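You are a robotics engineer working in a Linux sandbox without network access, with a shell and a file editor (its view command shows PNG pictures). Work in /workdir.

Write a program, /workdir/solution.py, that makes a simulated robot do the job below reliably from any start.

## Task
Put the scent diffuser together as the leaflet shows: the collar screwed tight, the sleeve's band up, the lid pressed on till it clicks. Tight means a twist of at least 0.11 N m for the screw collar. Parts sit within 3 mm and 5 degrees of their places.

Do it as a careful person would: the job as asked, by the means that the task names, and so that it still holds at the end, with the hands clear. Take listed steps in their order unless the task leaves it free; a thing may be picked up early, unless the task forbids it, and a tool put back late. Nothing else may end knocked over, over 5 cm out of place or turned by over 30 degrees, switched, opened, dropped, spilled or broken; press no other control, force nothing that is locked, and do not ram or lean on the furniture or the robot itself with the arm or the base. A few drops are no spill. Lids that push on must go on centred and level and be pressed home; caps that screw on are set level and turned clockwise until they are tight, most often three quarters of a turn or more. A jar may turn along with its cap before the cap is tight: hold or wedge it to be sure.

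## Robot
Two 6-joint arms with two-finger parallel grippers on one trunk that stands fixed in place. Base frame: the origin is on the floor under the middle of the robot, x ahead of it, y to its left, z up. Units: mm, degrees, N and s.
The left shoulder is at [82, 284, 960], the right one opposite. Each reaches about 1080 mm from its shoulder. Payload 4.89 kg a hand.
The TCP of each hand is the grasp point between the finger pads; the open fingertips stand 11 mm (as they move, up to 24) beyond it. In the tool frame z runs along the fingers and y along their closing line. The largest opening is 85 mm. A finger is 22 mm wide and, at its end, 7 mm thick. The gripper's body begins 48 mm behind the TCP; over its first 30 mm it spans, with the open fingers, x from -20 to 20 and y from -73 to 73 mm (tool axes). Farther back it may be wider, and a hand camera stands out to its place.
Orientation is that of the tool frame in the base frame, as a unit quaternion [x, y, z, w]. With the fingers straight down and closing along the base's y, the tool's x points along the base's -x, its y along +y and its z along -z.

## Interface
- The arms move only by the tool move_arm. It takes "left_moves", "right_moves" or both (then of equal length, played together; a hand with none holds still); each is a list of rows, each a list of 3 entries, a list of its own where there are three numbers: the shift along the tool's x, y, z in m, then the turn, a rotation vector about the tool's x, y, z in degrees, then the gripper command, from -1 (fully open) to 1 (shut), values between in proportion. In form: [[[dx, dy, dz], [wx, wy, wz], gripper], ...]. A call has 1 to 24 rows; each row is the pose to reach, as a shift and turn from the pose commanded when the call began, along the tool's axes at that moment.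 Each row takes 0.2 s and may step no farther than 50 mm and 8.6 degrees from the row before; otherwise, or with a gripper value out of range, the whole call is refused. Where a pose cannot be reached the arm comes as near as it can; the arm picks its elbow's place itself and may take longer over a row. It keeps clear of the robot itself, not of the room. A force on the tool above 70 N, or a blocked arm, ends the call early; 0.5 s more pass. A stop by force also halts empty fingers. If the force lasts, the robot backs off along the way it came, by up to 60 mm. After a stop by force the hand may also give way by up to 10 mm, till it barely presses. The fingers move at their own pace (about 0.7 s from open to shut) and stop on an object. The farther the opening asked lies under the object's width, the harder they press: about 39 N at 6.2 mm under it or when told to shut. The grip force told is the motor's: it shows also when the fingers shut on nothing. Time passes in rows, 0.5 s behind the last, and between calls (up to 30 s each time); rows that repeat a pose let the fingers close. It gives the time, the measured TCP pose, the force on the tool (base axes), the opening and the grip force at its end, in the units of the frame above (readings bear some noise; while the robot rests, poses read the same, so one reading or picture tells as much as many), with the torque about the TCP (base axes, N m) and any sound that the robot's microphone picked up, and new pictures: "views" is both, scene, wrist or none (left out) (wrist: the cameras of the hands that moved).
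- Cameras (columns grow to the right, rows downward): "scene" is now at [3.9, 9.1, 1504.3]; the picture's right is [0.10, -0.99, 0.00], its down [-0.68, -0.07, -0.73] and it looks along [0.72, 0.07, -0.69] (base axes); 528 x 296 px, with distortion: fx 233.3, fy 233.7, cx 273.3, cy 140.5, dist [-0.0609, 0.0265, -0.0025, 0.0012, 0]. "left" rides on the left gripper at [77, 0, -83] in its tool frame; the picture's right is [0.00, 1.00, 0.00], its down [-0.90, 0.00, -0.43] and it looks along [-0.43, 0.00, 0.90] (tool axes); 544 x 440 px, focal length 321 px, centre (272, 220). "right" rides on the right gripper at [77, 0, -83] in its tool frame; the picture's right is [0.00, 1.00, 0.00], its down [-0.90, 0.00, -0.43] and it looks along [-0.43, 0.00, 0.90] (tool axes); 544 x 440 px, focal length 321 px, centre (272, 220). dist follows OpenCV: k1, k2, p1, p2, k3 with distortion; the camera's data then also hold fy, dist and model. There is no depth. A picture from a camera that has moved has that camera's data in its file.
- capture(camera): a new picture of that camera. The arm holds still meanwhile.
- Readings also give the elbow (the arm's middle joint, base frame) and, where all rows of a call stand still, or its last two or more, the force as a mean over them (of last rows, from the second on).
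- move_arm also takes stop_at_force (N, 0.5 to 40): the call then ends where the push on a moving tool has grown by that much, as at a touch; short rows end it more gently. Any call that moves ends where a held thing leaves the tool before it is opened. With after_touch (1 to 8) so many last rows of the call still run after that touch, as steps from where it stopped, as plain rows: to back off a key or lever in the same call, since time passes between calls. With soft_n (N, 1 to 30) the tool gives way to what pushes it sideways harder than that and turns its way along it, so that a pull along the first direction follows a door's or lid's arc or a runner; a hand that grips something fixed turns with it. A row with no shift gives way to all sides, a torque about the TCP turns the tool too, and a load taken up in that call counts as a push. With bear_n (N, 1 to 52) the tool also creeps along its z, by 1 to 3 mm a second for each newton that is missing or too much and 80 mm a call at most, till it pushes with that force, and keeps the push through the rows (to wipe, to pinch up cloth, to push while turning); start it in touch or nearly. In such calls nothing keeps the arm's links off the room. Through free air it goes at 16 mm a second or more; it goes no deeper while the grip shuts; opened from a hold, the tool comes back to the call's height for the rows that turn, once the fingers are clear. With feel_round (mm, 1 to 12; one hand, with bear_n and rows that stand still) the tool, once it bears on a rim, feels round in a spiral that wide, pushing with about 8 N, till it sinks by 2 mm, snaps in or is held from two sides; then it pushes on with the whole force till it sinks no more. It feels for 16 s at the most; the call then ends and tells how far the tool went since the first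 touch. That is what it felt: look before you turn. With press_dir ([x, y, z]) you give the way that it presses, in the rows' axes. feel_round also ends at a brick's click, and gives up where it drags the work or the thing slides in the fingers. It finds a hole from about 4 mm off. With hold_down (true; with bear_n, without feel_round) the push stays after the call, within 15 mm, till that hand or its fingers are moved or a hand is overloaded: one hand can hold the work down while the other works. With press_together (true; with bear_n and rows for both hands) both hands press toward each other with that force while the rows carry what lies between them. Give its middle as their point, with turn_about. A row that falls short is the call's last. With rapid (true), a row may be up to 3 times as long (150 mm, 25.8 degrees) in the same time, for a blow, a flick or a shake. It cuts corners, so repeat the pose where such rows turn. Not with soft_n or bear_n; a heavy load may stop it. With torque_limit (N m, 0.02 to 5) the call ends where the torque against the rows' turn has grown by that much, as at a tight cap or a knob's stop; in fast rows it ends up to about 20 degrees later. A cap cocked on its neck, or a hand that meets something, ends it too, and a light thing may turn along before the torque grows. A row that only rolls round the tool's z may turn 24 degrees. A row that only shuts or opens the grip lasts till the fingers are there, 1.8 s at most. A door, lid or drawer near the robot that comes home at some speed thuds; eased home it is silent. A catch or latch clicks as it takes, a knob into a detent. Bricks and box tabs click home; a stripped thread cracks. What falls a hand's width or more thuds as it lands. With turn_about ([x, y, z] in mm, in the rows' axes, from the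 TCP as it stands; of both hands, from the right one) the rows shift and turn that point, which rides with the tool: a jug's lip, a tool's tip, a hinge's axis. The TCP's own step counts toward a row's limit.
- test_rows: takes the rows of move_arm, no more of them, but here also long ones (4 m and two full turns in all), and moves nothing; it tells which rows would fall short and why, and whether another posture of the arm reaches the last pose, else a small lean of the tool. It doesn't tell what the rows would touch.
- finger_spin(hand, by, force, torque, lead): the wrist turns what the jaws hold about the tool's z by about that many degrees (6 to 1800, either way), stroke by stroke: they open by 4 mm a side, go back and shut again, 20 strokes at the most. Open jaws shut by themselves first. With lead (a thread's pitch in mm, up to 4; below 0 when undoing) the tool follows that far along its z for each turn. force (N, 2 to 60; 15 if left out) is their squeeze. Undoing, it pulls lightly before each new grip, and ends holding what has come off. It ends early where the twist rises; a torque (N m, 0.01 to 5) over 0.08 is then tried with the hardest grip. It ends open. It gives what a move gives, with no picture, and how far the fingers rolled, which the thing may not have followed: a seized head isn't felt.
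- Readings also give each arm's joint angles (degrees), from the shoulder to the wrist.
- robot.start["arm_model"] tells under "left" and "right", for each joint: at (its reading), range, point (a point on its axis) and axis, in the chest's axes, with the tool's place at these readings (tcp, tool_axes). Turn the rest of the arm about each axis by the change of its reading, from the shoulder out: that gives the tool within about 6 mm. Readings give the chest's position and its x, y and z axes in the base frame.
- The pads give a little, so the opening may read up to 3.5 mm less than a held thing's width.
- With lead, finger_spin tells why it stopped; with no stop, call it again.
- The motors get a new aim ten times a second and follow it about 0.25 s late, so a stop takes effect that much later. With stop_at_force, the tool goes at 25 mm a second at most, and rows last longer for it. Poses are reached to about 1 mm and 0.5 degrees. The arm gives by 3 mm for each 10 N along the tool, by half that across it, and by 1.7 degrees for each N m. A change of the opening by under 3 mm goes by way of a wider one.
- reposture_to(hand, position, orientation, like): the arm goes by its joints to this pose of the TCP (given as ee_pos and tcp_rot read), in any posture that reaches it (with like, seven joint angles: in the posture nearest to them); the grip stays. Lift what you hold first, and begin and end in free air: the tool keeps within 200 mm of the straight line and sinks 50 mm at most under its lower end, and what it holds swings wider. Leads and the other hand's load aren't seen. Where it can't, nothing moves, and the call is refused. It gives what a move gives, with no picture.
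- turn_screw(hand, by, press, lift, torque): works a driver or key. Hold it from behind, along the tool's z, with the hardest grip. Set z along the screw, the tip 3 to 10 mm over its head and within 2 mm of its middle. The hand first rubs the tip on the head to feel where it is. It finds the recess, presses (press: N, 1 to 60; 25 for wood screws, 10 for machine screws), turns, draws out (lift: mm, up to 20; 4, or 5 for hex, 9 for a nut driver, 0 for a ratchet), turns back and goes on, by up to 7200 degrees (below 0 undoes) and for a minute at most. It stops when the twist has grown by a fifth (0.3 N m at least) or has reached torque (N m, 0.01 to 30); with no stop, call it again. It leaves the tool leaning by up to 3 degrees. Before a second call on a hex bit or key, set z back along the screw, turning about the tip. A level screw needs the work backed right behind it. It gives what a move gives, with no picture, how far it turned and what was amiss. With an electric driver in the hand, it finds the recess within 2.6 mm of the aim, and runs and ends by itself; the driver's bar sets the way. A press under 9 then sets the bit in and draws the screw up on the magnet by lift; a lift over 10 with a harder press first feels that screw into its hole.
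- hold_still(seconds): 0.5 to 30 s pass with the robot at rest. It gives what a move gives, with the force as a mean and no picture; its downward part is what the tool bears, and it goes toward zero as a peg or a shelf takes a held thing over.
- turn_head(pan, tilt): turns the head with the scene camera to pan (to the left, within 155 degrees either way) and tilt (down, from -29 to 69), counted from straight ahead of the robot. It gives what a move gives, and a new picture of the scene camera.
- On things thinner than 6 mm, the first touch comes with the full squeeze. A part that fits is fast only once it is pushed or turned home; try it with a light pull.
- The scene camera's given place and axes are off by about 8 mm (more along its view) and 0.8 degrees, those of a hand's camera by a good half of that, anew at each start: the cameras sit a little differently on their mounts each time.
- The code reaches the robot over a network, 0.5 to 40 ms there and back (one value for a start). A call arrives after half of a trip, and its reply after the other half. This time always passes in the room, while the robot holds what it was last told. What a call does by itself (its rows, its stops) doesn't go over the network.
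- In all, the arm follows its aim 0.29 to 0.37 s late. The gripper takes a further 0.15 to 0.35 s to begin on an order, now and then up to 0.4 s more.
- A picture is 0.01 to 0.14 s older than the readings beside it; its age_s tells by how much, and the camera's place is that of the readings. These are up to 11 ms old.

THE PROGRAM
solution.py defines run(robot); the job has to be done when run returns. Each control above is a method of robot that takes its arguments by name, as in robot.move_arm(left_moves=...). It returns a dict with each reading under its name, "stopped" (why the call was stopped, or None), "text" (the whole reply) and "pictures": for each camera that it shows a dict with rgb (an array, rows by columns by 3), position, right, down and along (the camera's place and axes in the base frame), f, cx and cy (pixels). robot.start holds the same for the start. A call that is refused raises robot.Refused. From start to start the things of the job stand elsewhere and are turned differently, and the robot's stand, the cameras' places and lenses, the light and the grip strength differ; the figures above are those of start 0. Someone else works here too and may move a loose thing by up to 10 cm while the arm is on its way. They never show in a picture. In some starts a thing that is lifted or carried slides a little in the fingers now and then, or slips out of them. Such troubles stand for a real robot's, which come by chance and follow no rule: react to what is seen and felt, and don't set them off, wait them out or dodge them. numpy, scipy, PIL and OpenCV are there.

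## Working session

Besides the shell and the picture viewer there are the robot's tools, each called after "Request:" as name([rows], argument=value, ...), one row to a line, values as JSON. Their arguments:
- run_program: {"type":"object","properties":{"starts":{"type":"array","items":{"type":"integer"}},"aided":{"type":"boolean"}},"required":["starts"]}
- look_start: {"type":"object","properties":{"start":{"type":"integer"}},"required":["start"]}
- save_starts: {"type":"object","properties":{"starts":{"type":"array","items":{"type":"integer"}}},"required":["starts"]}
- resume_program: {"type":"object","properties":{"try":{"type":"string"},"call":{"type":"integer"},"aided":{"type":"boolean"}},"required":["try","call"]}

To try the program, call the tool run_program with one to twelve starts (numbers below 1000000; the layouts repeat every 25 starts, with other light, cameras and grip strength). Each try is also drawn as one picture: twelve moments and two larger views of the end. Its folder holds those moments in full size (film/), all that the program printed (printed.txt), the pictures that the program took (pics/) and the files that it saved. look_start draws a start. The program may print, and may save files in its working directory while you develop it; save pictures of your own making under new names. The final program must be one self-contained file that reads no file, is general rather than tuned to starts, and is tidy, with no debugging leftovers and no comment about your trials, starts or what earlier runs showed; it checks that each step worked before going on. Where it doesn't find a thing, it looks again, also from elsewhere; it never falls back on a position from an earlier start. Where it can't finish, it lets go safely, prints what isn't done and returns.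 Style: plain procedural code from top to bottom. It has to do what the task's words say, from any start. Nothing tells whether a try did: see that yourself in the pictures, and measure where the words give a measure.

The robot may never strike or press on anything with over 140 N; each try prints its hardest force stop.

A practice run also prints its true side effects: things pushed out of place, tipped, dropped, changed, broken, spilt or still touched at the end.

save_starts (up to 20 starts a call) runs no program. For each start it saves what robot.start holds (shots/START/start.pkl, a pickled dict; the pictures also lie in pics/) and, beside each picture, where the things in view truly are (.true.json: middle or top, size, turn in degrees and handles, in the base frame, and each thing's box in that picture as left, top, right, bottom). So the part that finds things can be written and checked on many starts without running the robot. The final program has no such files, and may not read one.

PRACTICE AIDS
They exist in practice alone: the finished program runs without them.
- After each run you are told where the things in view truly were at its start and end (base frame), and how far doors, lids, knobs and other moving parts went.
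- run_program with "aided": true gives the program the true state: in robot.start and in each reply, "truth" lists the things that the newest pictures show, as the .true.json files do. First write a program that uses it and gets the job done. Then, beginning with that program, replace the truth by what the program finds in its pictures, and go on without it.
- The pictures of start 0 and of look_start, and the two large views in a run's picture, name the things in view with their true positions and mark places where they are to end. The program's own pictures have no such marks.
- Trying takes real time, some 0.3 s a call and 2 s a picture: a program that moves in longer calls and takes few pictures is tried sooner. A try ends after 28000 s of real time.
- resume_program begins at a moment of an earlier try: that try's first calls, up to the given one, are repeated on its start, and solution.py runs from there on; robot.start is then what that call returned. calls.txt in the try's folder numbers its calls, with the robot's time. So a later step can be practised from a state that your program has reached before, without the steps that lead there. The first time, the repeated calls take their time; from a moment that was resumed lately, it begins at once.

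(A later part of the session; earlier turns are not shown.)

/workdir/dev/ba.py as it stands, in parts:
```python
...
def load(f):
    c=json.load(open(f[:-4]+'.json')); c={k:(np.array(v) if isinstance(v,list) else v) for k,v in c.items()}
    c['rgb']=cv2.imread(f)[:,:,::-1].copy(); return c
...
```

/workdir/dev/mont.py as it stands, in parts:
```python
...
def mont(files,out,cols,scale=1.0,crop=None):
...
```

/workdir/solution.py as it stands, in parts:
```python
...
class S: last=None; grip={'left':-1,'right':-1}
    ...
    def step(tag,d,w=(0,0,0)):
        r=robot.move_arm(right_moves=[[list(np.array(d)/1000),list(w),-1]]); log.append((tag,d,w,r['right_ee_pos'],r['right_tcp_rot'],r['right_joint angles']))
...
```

```bash
cd /workdir; cat dev/meas.py; cat dev/cam.py; cat dev/mont.py; cat dev/plot.py; cat solution.py
```

```text
import sys,glob;sys.path.insert(0,'/workdir/dev')
from ba import *
from scipy.ndimage import map_coordinates
from PIL import Image
def project(c,m,P):
    o,R=corrected(c,m);Q=(P-o)@R
    return Q[:,:2]/Q[:,2:]*c['f']+[c['cx'],c['cy']]
def circle(x,y,z,r,a0=0,a1=360,n=60):
    a=np.radians(np.linspace(a0,a1,n));return np.c_[x+r*np.cos(a),y+r*np.sin(a),z+0*a]
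def square(x,y,z,h,yaw,n=12):
    out=[]
    for k in range(4):
        a=np.radians(yaw+90*k);t=np.linspace(-.8,.8,n)*h
        out.append(np.c_[x+h*np.cos(a)-t*np.sin(a),y+h*np.sin(a)+t*np.cos(a),z+0*t])
    return out
def fit(cs,m,fn,p,searches=(4,3,2,1.5,1.5),prior=None):
    p=np.array(p,float);p0=p.copy()
    for s in searches:
        obs=[]
        for c in cs:
            o=[]
            for P in fn(p):
                uv=project(c,m,P);t=np.gradient(uv,axis=0);n=np.c_[-t[:,1],t[:,0]];n/=np.linalg.norm(n,axis=1,keepdims=True)
                k=np.arange(-s-.5,s+.51,.25);S=uv[:,None]+k[None,:,None]*n[:,None]
                pr=np.stack([map_coordinates(np.sqrt(c['rgb'][:,:,i].astype(float)),[S[...,1],S[...,0]],order=3) for i in range(3)],-1)
                g=np.linalg.norm(pr[:,4:]-pr[:,:-4],axis=2);kk=k[2:-2];b=g.argmax(1);w=g.max(1)*((b>0)&(b<len(kk)-1))
                o.append((uv+kk[b][:,None]*n,n,np.minimum(w,1.5)))
            obs.append(o)
        def res(q): return np.concatenate([((project(c,m,P)-u)*n).sum(1)*w for c,o in zip(cs,obs) for P,(u,n,w) in zip(fn(q),o)]+[(q-p0)*(0.05 if prior is None else np.array(prior))])
        r=least_squares(res,p,loss='cauchy',f_scale=.5);p=r.x
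    return p
def show(cs,m,curves,out,Z=6,half=None):
    ims=[]
    for c in cs:
        U=[project(c,m,P) for P in curves];A=np.vstack(U);mid=((A.min(0)+A.max(0))/2).astype(int);h=half or 50
        im=np.array(Image.fromarray(c['rgb']).crop((mid[0]-h,mid[1]-h,mid[0]+h,mid[1]+h)).resize((2*h*Z,2*h*Z),Image.BICUBIC))
        im=(255*(im/255)**.7).astype(np.uint8)
        for u in A: cv2.circle(im,tuple(((u-mid+h+.5)*Z-.5).round().astype(int)),1,(0,255,0),-1)
        ims.append(im[::-1,::-1])
    if out: Image.fromarray(np.hstack(ims)).save(out)
    return np.hstack(ims)
if __name__=='__main__':
    f=sorted(glob.glob('runs/004_start1/pics/*right.png'));cs=[load(x) for x in f]
    m=np.array([0,0.76,5.37,0.12,0.56,-0.37,0,0,0,0])
    np.set_printoptions(precision=2,suppress=True)
    B=[cs[i] for i in (10,11,12,22,23)]
    b1=lambda p:[circle(*p)]
    print('base outer',fit(B,m,lambda p:[circle(*p,-100,100)],[860,-49,777,52],prior=[3,0,0,0]))
    rc=fit(B,m,b1,[860,-49,778,29.5],(2,2,1.5,1));print('recess',rc)
    sq=fit(B,m,lambda p:square(*p),[860,-49,770,17,-7]);print('socket',sq)
    F=[cs[i] for i in (13,14,15)]
    fs=fit(F,m,lambda p:square(*p),[728,-91,793,16,68]);print('flask sq',fs)
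    fh=fit(F,m,b1,[728,-91,806,5.5]);print('flask hole',fh)
    fn=fit(F,m,b1,[728,-91,806,9]);print('flask neck',fn)
    C=[cs[i] for i in (16,17,18)]
    co=fit(C,m,b1,[704,19,755,13.5]);print('collar',co)
    ch=fit(C,m,b1,[704,19,755,6.2]);print('collar hole',ch)
    L=[cs[i] for i in (19,20,21)]
    for g in ([784,-155,757,28],[784,-155,769,3],[784,-155,769,7],[784,-155,759,12]): print('lid',fit(L,m,b1,g))
    Sl=[cs[i] for i in (25,26)]
    for g in ([934,-185,835,28],[934,-185,835,25]): print('sleeve',fit(Sl,m,b1,g,(2,2,1.5,1)))
    N=[cs[i] for i in (10,23,24,1)]
    for g in ([859,62,817,5],[859,62,791,8.5]): print('nozzle',fit(N,m,b1,g,(2,2,1.5,1)))
    print('block',fit(N,m,lambda p:square(*p),[859,62,790,25,-2]))
    a=show(B[:3],m,[circle(*rc),circle(*rc[:2],777,52)]+square(*sq),None,3,100)
    b=show(F,m,[circle(*fh),circle(*fn)]+square(*fs),None,6,50)
    Image.fromarray(np.vstack([a,b])).save('dev/m.png')
import numpy as np, cv2
def Kof(c): return np.array([[c['f'],0,c['cx']],[0,c.get('fy',c['f']),c['cy']],[0,0,1.]])
def rays(c,uv):
    uv=np.asarray(uv,float).reshape(-1,1,2)
    n=cv2.undistortPoints(uv,Kof(c),np.array(c.get('dist',np.zeros(5)),float)).reshape(-1,2)
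    return n[:,:1]*np.array(c['right'])+n[:,1:]*np.array(c['down'])+np.array(c['along'])
def onz(c,uv,z):
    d=rays(c,uv);o=np.array(c['position'],float)
    return o+d*((z-o[2])/d[:,2:])
def proj(c,P):
    P=np.asarray(P,float).reshape(-1,3)-np.array(c['position'])
    Q=P@np.array([c['right'],c['down'],c['along']]).T
    return cv2.projectPoints(Q,np.zeros(3),np.zeros(3),Kof(c),np.array(c.get('dist',np.zeros(5)),float))[0].reshape(-1,2)
import sys
from PIL import Image
def mont(files,out,cols,scale=1.0,crop=None):
    ims=[Image.open(f).convert('RGB') if isinstance(f,str) else Image.fromarray(f) for f in files]
    if crop: ims=[i.crop(crop) for i in ims]
    ims=[i.resize((int(i.width*scale),int(i.height*scale)),Image.LANCZOS) for i in ims]
    w=max(i.width for i in ims);h=max(i.height for i in ims)
    rows=(len(ims)+cols-1)//cols
    M=Image.new('RGB',(w*cols,h*rows))
    for k,i in enumerate(ims): M.paste(i,((k%cols)*w,(k//cols)*h))
    M.save(out)
if __name__=='__main__':
    mont(sys.argv[4:],sys.argv[1],int(sys.argv[2]),float(sys.argv[3]))
import numpy as np,cv2
COL=[(0,0,0),(0,0,255),(0,160,0),(255,0,0),(0,160,255),(200,0,200),(160,160,0),(90,90,90)]
def plot(panels,out,W=1300,H=220):
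    ims=[]
    for Y in panels:
        Y=np.array(Y,float);Y=Y.reshape(len(Y),-1);lo,hi=Y.min(),Y.max()+1e-6;im=np.full((H,W,3),255,np.uint8)
        fy=lambda y:H-10-(y-lo)/(hi-lo)*(H-20);x=50+np.arange(len(Y))*(W-60)/len(Y)
        for t in np.linspace(lo,hi,5): cv2.line(im,(50,int(fy(t))),(W,int(fy(t))),(220,220,220));cv2.putText(im,'%.2f'%t,(0,int(fy(t))+4),0,.4,(0,0,0))
        for k in range(Y.shape[1]):
            P=np.c_[x,fy(Y[:,k])].astype(np.int32);cv2.polylines(im,[P],False,COL[k%8],1,cv2.LINE_AA)
            for p in P: cv2.circle(im,tuple(p),2,COL[k%8],-1)
        ims.append(im)
    cv2.imwrite(out,np.vstack(ims))
import numpy as np, json, pickle
from scipy.spatial.transform import Rotation as Rot
DOWN=Rot.from_quat([0,1,0,0])
def pose(r,h): return np.array(r[h+'_ee_pos'],float), Rot.from_quat(r[h+'_tcp_rot'])
def down(yaw): return Rot.from_euler('z',yaw,degrees=True)*DOWN
class S: last=None; grip={'left':-1,'right':-1}
def goto(robot,h,p,R,g=None,step=45,astep=8,views=None,**kw):
    if g is not None: S.grip[h]=g
    p=np.array(p,float)
    while True:
        p0,R0=pose(S.last,h)
        d=R0.inv().apply(p-p0); w=(R0.inv()*R).as_rotvec(degrees=True)
        n=max(1,int(np.ceil(max(np.linalg.norm(d)/step,np.linalg.norm(w)/astep))))
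        m=min(n,24)
        rows=[[list(d*k/n/1000),list(w*k/n),S.grip[h]] for k in range(1,m+1)]
        a={h+'_moves':rows}
        if views and m==n: a['views']=views
        S.last=robot.move_arm(**a,**kw)
        if S.last['stopped'] or m==n: return S.last
CAMP=np.array([77,0,-83.]); CAMA=np.array([-0.4307,0,0.9025])
def look_pose(target,dist,az,el):
    """camera looks at target, heading az, pitched down by el"""
    R=Rot.from_euler('z',az,degrees=True)*Rot.from_euler('y',-(64.5-el),degrees=True)*DOWN
    a=R.apply(CAMA)
    return np.array(target)-a*dist-R.apply(CAMP),R
def thing(r,name):
    for t in r['truth']:
        if t['name']==name: return t
def gcmd(gap): return float(np.clip(1-2*gap/85,-1,1))
def say(tag,r,h):
    print(tag,'t',r['clock'],'p',r[h+'_ee_pos'],'F',r[h+'_force'],'T',r[h+'_wrist_torque'],'gap',r[h+'_finger_gap'],r[h+'_finger_force'],'|',(r['stopped'] or '')[25:75],'|',{k:v for k,v in r.items() if not k.startswith(('left','right','chest','head','stopped')) and k not in('text','pictures','truth','clock','arm_model')})
def grip(robot,h,gap,n=3):
    S.grip[h]=gcmd(gap)
    S.last=robot.move_arm(**{h+'_moves':[[[0,0,0],[0,0,0],S.grip[h]]]*n}); return S.last
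def shift(robot,h,d,n=1,**kw):
    p0,R0=pose(S.last,h); d=R0.inv().apply(d)
    S.last=robot.move_arm(**{h+'_moves':[[list(d*k/n/1000),[0,0,0],S.grip[h]] for k in range(1,n+1)]},**kw); return S.last
def still(robot,h,n=3,**kw):
    S.last=robot.move_arm(**{h+'_moves':[[[0,0,0],[0,0,0],S.grip[h]]]*n},**kw); return S.last
def tr(r,*names):
    for t in r['truth']:
        if any(n in t['name'] for n in names): print('   ',t['name'],t['centre'],t.get('yaw'),t.get('tilt'),t.get('foot_top_z'))
def run(robot):
    S.last=robot.start
    h='right'
    goto(robot,'left',[430,430,1120],DOWN)
    goto(robot,h,[760,-60,1000],DOWN)
    log=[]
    def step(tag,d,w=(0,0,0)):
        r=robot.move_arm(right_moves=[[list(np.array(d)/1000),list(w),-1]]); log.append((tag,d,w,r['right_ee_pos'],r['right_tcp_rot'],r['right_joint angles']))
    step('0',[0,0,0])
    for ax in (1,0):
        for sg in (1,-1,1):
            for k in range(8): step('xy'[ax],np.eye(3)[ax]*.3*sg)
    for sg in (1,-1):
        for k in range(8): step('roll',[0,0,0],[0,0,.15*sg])
    for ax in (1,0):
        for sg in (1,-1,1):
            for k in range(5): step('z'+'xy'[ax],np.eye(3)[ax]*.4*sg+[0,0,3])
    pickle.dump(log,open('log.pkl','wb'))
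```

View /workdir/start0/pics/000_scene.png

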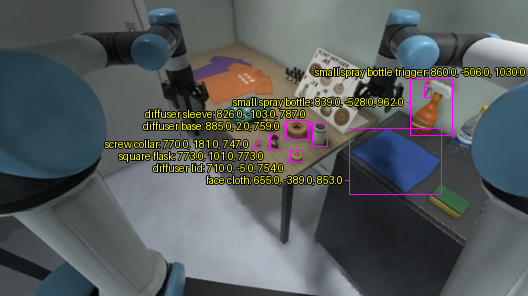

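```bash
cd /workdir; cat > dev/v1.py <<'E'
import pickle,sys;sys.path.insert(0,'dev')
from mont import mont
st,vs=pickle.load(open('runs/011_start0/views.pkl','rb'))
print(st.keys()); print(vs[0][2].keys(), vs[0][2]['pictures'].keys())
for k,v in vs[0][2]['pictures'].items(): print({a:b for a,b in v.items() if a!='rgb'})
for t in vs[0][2]['truth']: print(t)
print(vs[0][1]['text'])
print(st['arm_model'])
mont([v[2]['pictures'][v[0]]['rgb'][::-1,::-1].copy() for v in vs][:9],'dev/m.png',3,1.0)
E
python3 dev/v1.py
```

```text
dict_keys(['stopped', 'text', 'clock', 'left_ee_pos', 'left_tcp_rot', 'left_force', 'left_wrist_torque', 'left_finger_gap', 'left_finger_force', 'left_joint angles', 'left_elbow', 'right_ee_pos', 'right_tcp_rot', 'right_force', 'right_wrist_torque', 'right_finger_gap', 'right_finger_force', 'right_joint angles', 'right_elbow', 'chest position', 'chest axes', 'head pan, tilt', 'truth', 'pictures', 'arm_model'])
dict_keys(['stopped', 'text', 'taken', 'truth', 'pictures']) dict_keys(['left'])
{'position': array([ 583.5,  347.7, 1133.6]), 'right': array([ 0.8658,  0.5005, -0.001 ]), 'down': array([ 0.4528, -0.7824,  0.4277]), 'along': array([ 0.2132, -0.3708, -0.9039]), 'f': 320.7, 'cx': 272.0, 'cy': 220.0, 'age_s': 0.028}
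{'name': 'diffuser base', 'centre': [885.0, 2.0, 759.0], 'size': [104.0, 104.0, 38.0], 'yaw': 48.0, 'tilt': 0, 'foot_top_z': [740.0, 778.0]}
{'name': 'square flask', 'centre': [773.0, 101.0, 773.0], 'size': [32.0, 32.0, 66.0], 'yaw': 160.0, 'tilt': 0, 'foot_top_z': [740.0, 806.0]}
{'name': 'mist nozzle', 'centre': [896.0, 148.0, 782.0], 'size': [17.0, 17.0, 70.0], 'yaw': 163.0, 'tilt': 0, 'foot_top_z': [747.0, 817.0]}
{'name': 'diffuser sleeve', 'centre': [826.0, -103.0, 787.0], 'size': [56.0, 56.0, 95.0], 'yaw': -132.0, 'tilt': 0, 'foot_top_z': [740.0, 835.0]}
{'name': 'screw collar', 'centre': [770.0, 181.0, 747.0], 'size': [28.0, 28.0, 15.0], 'yaw': 95.0, 'tilt': 0, 'foot_top_z': [740.0, 755.0]}
{'name': 'diffuser lid', 'centre': [710.0, -5.0, 754.0], 'size': [56.0, 56.0, 29.0], 'yaw': -131.0, 'tilt': 0, 'foot_top_z': [740.0, 769.0]}
{'name': 'face cloth', 'centre': [655.0, -389.0, 853.0], 'corners': [[482.0, -379.0, 854.0], [651.0, -557.0, 853.0], [826.0, -389.0, 854.0], [657.0, -210.0, 853.0]], 'top_z': 855.0, 'own_corners': [[657.0, -210.0, 853.0], [482.0, -379.0, 854.0], [651.0, -557.0, 853.0], [826.0, -389.0, 854.0]], 'lies_open': 1.0}
{'name': 'drying block', 'centre': [896.0, 148.0, 765.0], 'size': [50.0, 50.0, 50.0], 'yaw': -107.0, 'tilt': 0, 'foot_top_z': [740.0, 790.0]}
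{'name': 'small spray bottle trigger', 'centre': [860.0, -506.0, 1030.0], 'handles': [[865.0, -501.0, 1025.0]], 'moves': 'turns', 'axis': [-0.71, 0.71, 0.0], 'pivot': [857.0, -509.0, 1053.0], 'now': -0.0, 'shut_open': [0.0, 20.0]}
clock: 5.0
left_ee_pos: [621.1, 280.7, 1049.9]
left_tcp_rot: [0.499, 0.866, 0.0, -0.001]
left_force: [0.2, 0.4, -0.2]
left_mean force: [0.04, 0.07, -0.13]
left_wrist_torque: [-0.04, -0.02, 0.01]
left_finger_gap: 85.3
left_finger_force: 0.1
left_joint angles: [0.6, 10.9, 0.0, 91.6, 102.3, 90.1, -59.4]
left_elbow: [141.4, 411.9, 1375.7]
right_ee_pos: [429.8, -429.3, 1118.7]
right_tcp_rot: [0.0, 1.0, 0.0, 0.0]
right_force: [0.5, -0.4, 0.1]
right_mean force: [0.14, -0.12, 0.01]
right_wrist_torque: [0.0, -0.01, -0.01]
right_finger_gap: 85.1
right_finger_force: 0.0
right_joint angles: [-22.7, -20.2, 0.0, 109.9, 89.7, 90.0, -22.6]
right_elbow: [-72.0, -358.3, 1360.5]
left joints allow a turn about the tool's z of: [110.0, -230.0]
chest position: [-0.1, 0.1, 960.1]
chest axes: [[1.0, 0.0, 0.0], [0.0, 1.0, 0.0], [0.0, 0.0, 1.0]]
head pan, tilt: [5.8, 43.3]
{'left': {'at': [-9.24, 6.51, 0.0, 95.89, 102.4, 90.0, -9.24], 'range': [[-170.0, 170.0], [-95.0, 112.0], [0.0, 0.0], [2.0, 164.0], [-66.0, 273.0], [-170.0, 170.0], [-175.0, 175.0]], 'point': [[60.0, 420.0, 0.0], [82.2, 283.8, 0.0], [82.2, 283.8, 0.0], [108.7, 420.8, 422.3], [486.6, 482.3, 338.1], [507.0, 356.9, 338.1], [605.7, 373.0, 238.1]], 'axis': [[0.0, 0.0, -1.0], [-0.1605, 0.987, 0.0], [0.0, 0.0, 0.0], [-0.1605, 0.987, 0.0], [0.1605, -0.987, 0.0], [0.987, 0.1605, 0.0], [0.0, 0.0001, 1.0]], 'slides': [False, False, False, False, False, False, False], 'tcp': [605.7, 373.0, 96.1], 'tool_axes': [[-1.0, 0.0, 0.0], [0.0, 1.0, -0.0001], [0.0, -0.0001, -1.0]]}, 'right': {'at': [3.62, 18.86, 0.0, 81.02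, 99.91, 90.0, 3.62], 'range': [[-170.0, 170.0], [-95.0, 112.0], [0.0, 0.0], [2.0, 164.0], [-66.0, 273.0], [-170.0, 170.0], [-175.0, 175.0]], 'point': [[60.0, -420.0, 0.0], [51.3, -282.3, 0.0], [51.3, -282.3, 0.0], [196.7, -404.3, 402.2], [582.1, -379.9, 334.9], [574.1, -253.2, 334.9], [673.9, -246.8, 234.9]], 'axis': [[0.0, 0.0, 1.0], [-0.0632, 0.998, 0.0], [0.0, 0.0, 0.0], [-0.0632, 0.998, 0.0], [0.0632, -0.998, 0.0], [-0.998, -0.0632, -0.0004], [0.0004, 0.0001, -1.0]], 'slides': [False, False, False, False, False, False, False], 'tcp': [674.0, -246.8, 92.9], 'tool_axes': [[-1.0, 0.0, -0.0004], [0.0, 1.0, 0.0001], [0.0004, 0.0001, -1.0]]}}
```

View /workdir/dev/m.png

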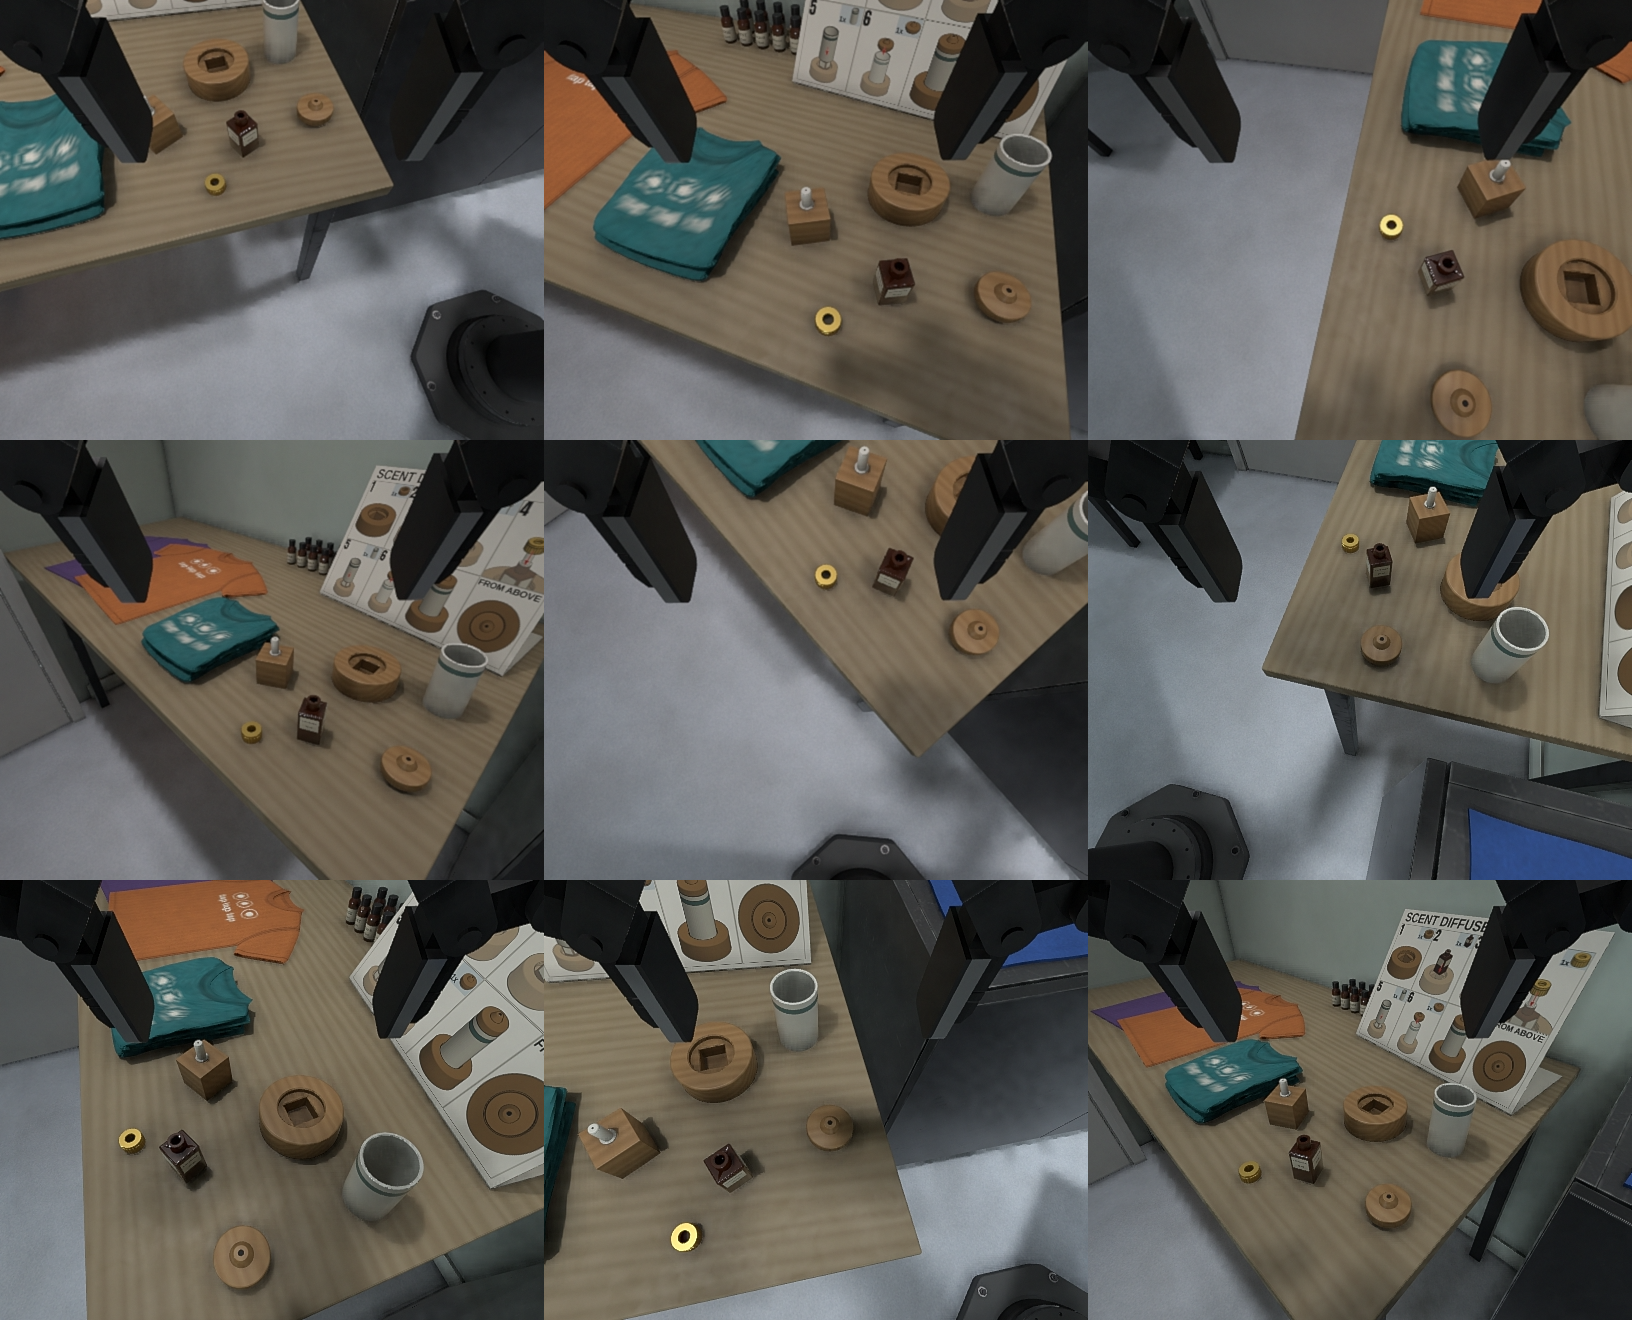

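```bash
cd /workdir; cat > dev/v2.py <<'E'
import pickle,numpy as np
from scipy.spatial.transform import Rotation as Rot
np.set_printoptions(precision=2,suppress=True,linewidth=200)
L=pickle.load(open('runs/012_start4/log.pkl','rb'))
DOWN=Rot.from_quat([0,1,0,0])
p=np.array([760,-60,1000.]);R=DOWN
for tag,d,w,P,Q,J in L:
    p=p+R.apply(d);R=R*Rot.from_rotvec(w,degrees=True)
    print(tag,np.array(P)-p,(Rot.from_quat(Q)*R.inv()).as_rotvec(degrees=True))
E
python3 dev/v2.py | awk 'NR<26 || NR>62'
```

```text
0 [1.2 1.7 0.7] [ 0.11  0.   -0.11]
y [1.2 1.4 0.7] [ 0.    0.   -0.11]
y [1.2 1.1 0.7] [ 0.    0.   -0.11]
y [1.2 0.8 0.7] [ 0.    0.   -0.11]
y [-0.1  1.4  0.8] [ 0.    0.   -0.11]
y [-0.1  1.1  0.7] [ 0.    0.   -0.11]
y [ 0.   0.6 -0.2] [ 0.    0.   -0.11]
y [-0.8  0.1 -0.1] [ 0.    0.   -0.11]
y [-0.8 -0.1 -0.1] [ 0.    0.   -0.11]
y [-0.8  0.2 -0.1] [ 0.    0.   -0.11]
y [ 0.   0.6 -0.2] [ 0.    0.   -0.11]
y [-0.1  1.  -0.3] [ 0.    0.   -0.11]
y [-0.1  1.2 -0.3] [ 0.    0.   -0.11]
y [ 0.3  0.6 -0.2] [ 0.11  0.   -0.11]
y [ 0.2  1.  -0.2] [ 0.    0.   -0.11]
y [ 0.2  1.3 -0.2] [ 0.    0.   -0.11]
y [ 0.2  0.5 -0.1] [ 0.    0.   -0.11]
y [ 0.2  0.3 -0.1] [ 0.    0.   -0.11]
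y [-0.8 -0.2 -0.2] [ 0.    0.   -0.11]
y [ 0.2  0.8 -0.2] [ 0.    0.   -0.11]
y [ 0.2  0.4 -0.3] [ 0.    0.   -0.11]
y [ 0.2  0.1 -0.3] [ 0.    0.   -0.11]
y [ 0.2 -0.2 -0.3] [ 0.    0.   -0.11]
y [0.2 0.5 0. ] [ 0.    0.   -0.11]
y [0.2 0.1 0. ] [ 0.    0.   -0.11]
roll [-0.6  0.8  0. ] [0.  0.  0.3]
roll [-0.4 -0.4  0.1] [0.   0.   0.04]
roll [-0.5 -0.3  0.2] [ 0.    0.   -0.11]
zy [ 0.2 -0.5 -0.6] [ 0.    0.   -0.11]
zy [ 0.2  0.3 -0.6] [ 0.    0.   -0.11]
zy [ 0.2 -0.2 -0.6] [ 0.    0.   -0.11]
zy [-0.1  0.6 -0.8] [ 0.    0.   -0.11]
zy [-0.   0.  -0.7] [ 0.    0.   -0.11]
zy [-0.   0.5 -1. ] [ 0.    0.   -0.11]
zy [-0.   1.  -0.2] [ 0.    0.   -0.11]
zy [-0.2  1.2 -0.2] [ 0.    0.   -0.11]
zy [ 0.1  0.7 -0.3] [ 0.    0.   -0.11]
zy [-0.   1.2 -0.4] [ 0.    0.   -0.11]
zy [-0.   0.7  0.1] [ 0.    0.   -0.11]
zy [0.1 0.4 0. ] [ 0.    0.   -0.11]
zy [-0.1 -0.1 -0.3] [ 0.    0.   -0.11]
zy [-0.1  0.5  0.8] [ 0.    0.   -0.11]
zy [-0.2  0.1 -0.2] [ 0.    0.   -0.11]
zx [-0.7  0.1 -0.4] [ 0.    0.   -0.11]
zx [-0.2  0.   0.5] [ 0.    0.   -0.11]
zx [-0.1  0.1 -0.3] [ 0.    0.   -0.11]
zx [ 0.2  0.1 -0.5] [ 0.    0.   -0.11]
zx [-0.   0.  -0.2] [ 0.    0.   -0.11]
zx [-0.4  0.  -0.5] [ 0.    0.   -0.11]
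zx [ 0.2  1.1 -0.1] [ 0.    0.   -0.11]
zx [ 0.1  0.1 -0.2] [ 0.    0.   -0.11]
zx [ 0.6  0.2 -0.3] [ 0.    0.   -0.11]
zx [ 0.1 -0.8 -0.5] [ 0.    0.   -0.11]
zx [-0.5  0.5 -0.3] [ 0.    0.   -0.11]
zx [-0.1  0.7 -0.4] [ 0.    0.   -0.11]
zx [ 0.3  0.2 -0.5] [ 0.    0.   -0.11]
zx [-0.5  0.4 -0.5] [ 0.    0.   -0.11]
zx [-0.1  0.3  0.3] [ 0.    0.   -0.11]
```

```bash
mkdir -p /workdir/src; cd /workdir; cat > src/a_shapes.py <<'E'
"""Puts the scent diffuser together: flask, nozzle, collar, sleeve and lid, in that order.

Lengths are in mm and angles in degrees. A pose is a 4 x 4 matrix in the base frame. A part's own
frame lies in the middle of its foot, with z along its axis. `job` holds all that is known so far.
"""
from itertools import combinations, product
from types import SimpleNamespace

import cv2
import numpy as np
from scipy.ndimage import map_coordinates
from scipy.optimize import least_squares
from scipy.spatial.transform import Rotation

SIDE = {'left': 1, 'right': -1}
UP = np.array([0.0, 0.0, 1.0])

# Each thing as pieces: form, half width, bottom, top, colour. A piece without a colour is a hollow.
SHAPES = {
    'base': [('round', 51.7, 0, 37.5, 'wood'), ('round', 29.3, 30, 37.5, None), ('square', 16.6, 10, 30, None)],
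    'block': [('square', 25, 0, 50, 'wood')],
    'flask': [('square', 16, 0, 51, 'red'), ('round', 9, 51, 66, 'red'), ('round', 4.5, 51, 66, None)],
    'nozzle': [('round', 2, 0, 43, 'white'), ('round', 8.5, 43, 45, 'white'), ('round', 6, 45, 70, 'white')],
    'collar': [('round', 14, 0, 15, 'brass'), ('round', 6.3, 12.5, 15, None), ('round', 9.5, 0, 12.5, None)],
    'sleeve': [('round', 28, 0, 79, 'white'), ('round', 28, 79, 87, 'teal'), ('round', 28, 87, 95, 'white'),
               ('round', 25, 0, 95, None)],
    'lid': [('round', 24.6, 0, 7, 'wood'), ('round', 28, 7, 19, 'wood'), ('round', 7.5, 19, 29, 'wood')],
}


# ---------------------------------------------------------------- geometry

def pose_of(position=(0, 0, 0), rotation=np.eye(3)):
    pose = np.eye(4)
    pose[:3, :3], pose[:3, 3] = rotation, position
    return pose


def turn(axes, *angles):
    return Rotation.from_euler(axes, angles if len(angles) > 1 else angles[0], degrees=True).as_matrix()


def nudge(step):
    """The pose that is three shifts and a rotation vector away from the origin."""
    return pose_of(step[:3], Rotation.from_rotvec(step[3:], degrees=True).as_matrix())


def shifted(pose, shift):
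    return pose_of(pose[:3, 3] + shift, pose[:3, :3])


def outward(pose, points):
    return np.asarray(points) @ pose[:3, :3].T + pose[:3, 3]


def inward(pose, points):
    return (np.asarray(points) - pose[:3, 3]) @ pose[:3, :3]


def unit(vectors):
    return vectors / (np.linalg.norm(vectors, axis=-1, keepdims=True) + 1e-9)


def lean(pose):
    return np.degrees(np.arccos(np.clip(pose[2, 2], -1, 1)))


def bearing(vector):
    return np.degrees(np.arctan2(vector[1], vector[0]))


def wrapped(angle, period=360):
    return (angle + period / 2) % period - period / 2


def height_of(name):
    return max(piece[3] for piece in SHAPES[name])


def middle_of(name, pose):
    return outward(pose, UP * height_of(name) / 2)


def distance_to(name, pose, points):
    """How far the points lie outside a thing; below zero inside it."""
    x, y, z = np.moveaxis(inward(pose, points), -1, 0)
    radial = {'round': np.hypot(x, y), 'square': np.maximum(abs(x), abs(y))}
    distance = np.inf
    for form, half, bottom, top, colour in SHAPES[name]:
        piece = np.maximum(radial[form] - half, np.maximum(bottom - z, z - top))
        distance = np.minimum(distance, piece) if colour else np.maximum(distance, -piece)
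    return distance


def segment(start, end, spacing=2.5):
    count = max(2, int(np.linalg.norm(np.subtract(end, start)) / spacing))
    points = np.linspace(start, end, count + 2)[1:-1]
    return np.hstack([points, np.tile(unit(np.subtract(end, start)), (count, 1))])


def outline(name, eye):
    """Points on a thing's edges, each with its tangent, for an eye in the thing's own frame."""
    lines = []
    for form, half, bottom, top, _ in SHAPES[name]:
        if form == 'round':
            a = np.linspace(0, 2 * np.pi, int(16 + 1.5 * half), endpoint=False)
            lines += [np.c_[half * np.cos(a), half * np.sin(a), z + 0 * a, -np.sin(a), np.cos(a), 0 * a]
                      for z in (bottom, top)]
            graze = np.arccos(min(1, half / (np.hypot(eye[0], eye[1]) + 1e-9)))
            sides = np.radians(bearing(eye)) + np.array([graze, -graze])
            corners = half * np.c_[np.cos(sides), np.sin(sides)]
        else:
            corners = half * np.array([[1, 1], [-1, 1], [-1, -1], [1, -1]])
            lines += [segment([*corners[k - 1], z], [*corners[k], z]) for k in range(4) for z in (bottom, top)]
        lines += [segment([*corner, bottom], [*corner, top]) for corner in corners]
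    return np.unique(np.vstack(lines).round(3), axis=0)


def fingertip(gap):
    """How far the fingertips stand beyond the TCP at this opening."""
    return np.sqrt(57 ** 2 - (gap / 2 - 4.5) ** 2) - 32
E
cat > dev/d1.py <<'E'
import sys,pickle;sys.path.insert(0,'dev')
exec(open('src/a_shapes.py').read())
from mont import mont
import glob,json
print(sorted(glob.glob('runs/006_start12/pics/*'))[:60:2]); print(open('runs/006_start12/calls.txt').read()[:1500])
E
python3 dev/d1.py; ls runs/006_start12 runs/010_start12 runs/010_start12/pics; cat runs/006_start12/pics/$(ls runs/006_start12/pics | grep json | head -4 | tail -1)
```

```text
['runs/006_start12/pics/000_left.json', 'runs/006_start12/pics/000_right.json', 'runs/006_start12/pics/000_scene.json', 'runs/006_start12/pics/007_right.json', 'runs/006_start12/pics/011_right.json', 'runs/006_start12/pics/013_right.json', 'runs/006_start12/pics/018_left.json', 'runs/006_start12/pics/019_right.json', 'runs/006_start12/pics/023_left.json', 'runs/006_start12/pics/024_right.json', 'runs/006_start12/pics/027_left.json', 'runs/006_start12/pics/028_right.json', 'runs/006_start12/pics/031_left.json', 'runs/006_start12/pics/032_right.json', 'runs/006_start12/pics/037_right.json', 'runs/006_start12/pics/041_right.json', 'runs/006_start12/pics/043_right.json', 'runs/006_start12/pics/048_left.json', 'runs/006_start12/pics/049_right.json', 'runs/006_start12/pics/053_left.json', 'runs/006_start12/pics/054_right.json', 'runs/006_start12/pics/057_left.json', 'runs/006_start12/pics/058_right.json', 'runs/006_start12/pics/061_left.json', 'runs/006_start12/pics/062_right.json', 'runs/006_start12/pics/067_right.json', 'runs/006_start12/pics/071_right.json', 'runs/006_start12/pics/073_right.json', 'runs/006_start12/pics/078_left.json', 'runs/006_start12/pics/079_right.json']
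1 1.7 s move_arm
2 4.6 s move_arm
3 5.5 s move_arm
4 7.6 s move_arm
5 8.7 s move_arm
6 8.7 s capture
7 9.6 s move_arm
8 11.3 s move_arm
9 11.3 s capture
10 13.2 s move_arm
11 13.3 s capture
12 14.8 s move_arm
13 17.1 s move_arm
14 19.2 s move_arm
15 19.2 s capture
16 19.2 s capture
17 20.2 s move_arm
18 23.0 s move_arm
19 23.0 s capture
20 23.0 s capture
21 40.3 s move_arm
22 40.4 s capture
23 40.4 s capture
24 42.5 s move_arm
25 43.8 s move_arm
26 43.9 s capture
27 43.9 s capture
28 45.8 s move_arm
29 47.7 s move_arm
30 48.8 s move_arm
31 48.8 s capture
32 49.7 s move_arm
33 51.6 s move_arm
34 51.7 s capture
35 53.6 s move_arm
36 53.6 s capture
37 55.3 s move_arm
38 56.7 s move_arm
39 58.5 s move_arm
40 58.6 s capture
41 58.6 s capture
42 59.5 s move_arm
43 63.1 s move_arm
44 63.2 s capture
45 63.2 s capture
46 80.5 s move_arm
47 80.5 s capture
48 80.6 s capture
49 82.9 s move_arm
50 84.2 s move_arm
51 84.2 s capture
52 84.2 s capture
53 86.1 s move_arm
54 87.6 s move_arm
55 88.9 s move_arm
56 89.0 s capture
57 89.9 s move_arm
58 91.6 s move_arm
59 91.6 s capture
60 93.5 s move_arm
61 93.5 s capture
62 95.7 s move_arm
63 97.2 s move_arm
64 99.3 s move_arm
65 99.3 s capture
66 99.3 s capture
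67 100.2 s move_arm
68 103.3 s move_arm
69 103.3 s capture
70 103.4 s capture
71 120.7 s move_arm
72 120.7 s capture
73 120.8 s capture
74 122.7 s move_arm
75 177.2 s finger_spin
76 177.2 s capture
77 177.3 s capture
78 179.3 s move_arm
79 180.6 s move_arm
80 181.9 s move_arm
81 181.9 s c
runs/006_start12:
calls.txt
film
film.png
pics
printed.txt
solution.py

runs/010_start12:
calls.txt
film
film.png
pics
printed.txt
solution.py

runs/010_start12/pics:
168_right.json
168_right.png
169_scene.json
169_scene.png
173_right.json
173_right.png
176_right.json
176_right.png
178_right.json
178_right.png
189_left.json
189_left.png
190_right.json
190_right.png
193_left.json
193_left.png
194_right.json
194_right.png
196_left.json
196_left.png
197_right.json
197_right.png
201_left.json
201_left.png
202_right.json
202_right.png
206_right.json
206_right.png
209_right.json
209_right.png
211_right.json
211_right.png
223_left.json
223_left.png
224_right.json
224_right.png
227_left.json
227_left.png
228_right.json
228_right.png
230_left.json
230_left.png
231_right.json
231_right.png
234_left.json
234_left.png
235_right.json
235_right.png
245_left.json
245_left.png
246_right.json
246_right.png
249_left.json
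249_left.png
250_right.json
250_right.png
{"position": [576.8, -55.6, 946.1], "right": [-0.2432, 0.97, 0.0004], "down": [0.8764, 0.2196, 0.4286], "along": [0.4157, 0.1046, -0.9035], "f": 320.7, "cx": 272.0, "cy": 220.0, "age_s": 0.031}
```

```bash
cd /workdir; cat > dev/d1.py <<'E'
import sys,pickle;sys.path.insert(0,'dev')
exec(open('src/a_shapes.py').read())
from mont import mont
from PIL import Image
CAM=pose_of([77,0,-83],turn('yz',25.45,0).T@np.array([[0,-1,0],[1,0,0],[0,0,1.]]))
print(CAM)
def hull(g):
    t=fingertip(g);out=[]
    for s in(1,-1):
        out.append([(x*a,s*y,z) for x in(1,-1) for a,y,z in[(11,g/2,t),(11,g/2+7,t),(11,g/2,t-38),(11,g/2+16,t-38)]])
        out.append([(x*a,s*y,z) for x in(1,-1) for a,y,z in[(14,g/2,t-36),(14,g/2+20,t-36),(20,5,-85),(20,73,-85),(20,73,-48)]])
    return out
ims=[]
for f,g in[('006_start12/pics/013_right',32),('006_start12/pics/019_right',32),('006_start12/pics/043_right',12),('006_start12/pics/049_right',12),('006_start12/pics/079_right',27.5),('010_start12/pics/178_right',56),('010_start12/pics/190_right',56),('010_start12/pics/224_right',55),('006_start12/pics/000_right',85)]:
    im=np.array(Image.open('runs/'+f+'.png').convert('RGB'));im=(255*(im/255)**.55).astype(np.uint8).copy()
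    for H in hull(g):
        Q=inward(CAM,np.array(H,float));uv=Q[:,:2]/Q[:,2:]*320.7+[272,220]
        cv2.polylines(im,[cv2.convexHull(uv.astype(np.int32))],True,(0,255,0),1)
    ims.append(im[::-1,::-1].copy())
mont(ims,'dev/m.png',3)
E
python3 dev/d1.py
```

```text
[[  0.          -0.90296063  -0.42972328  77.        ]
 [  1.           0.           0.           0.        ]
 [  0.          -0.42972328   0.90296063 -83.        ]
 [  0.           0.           0.           1.        ]]
```

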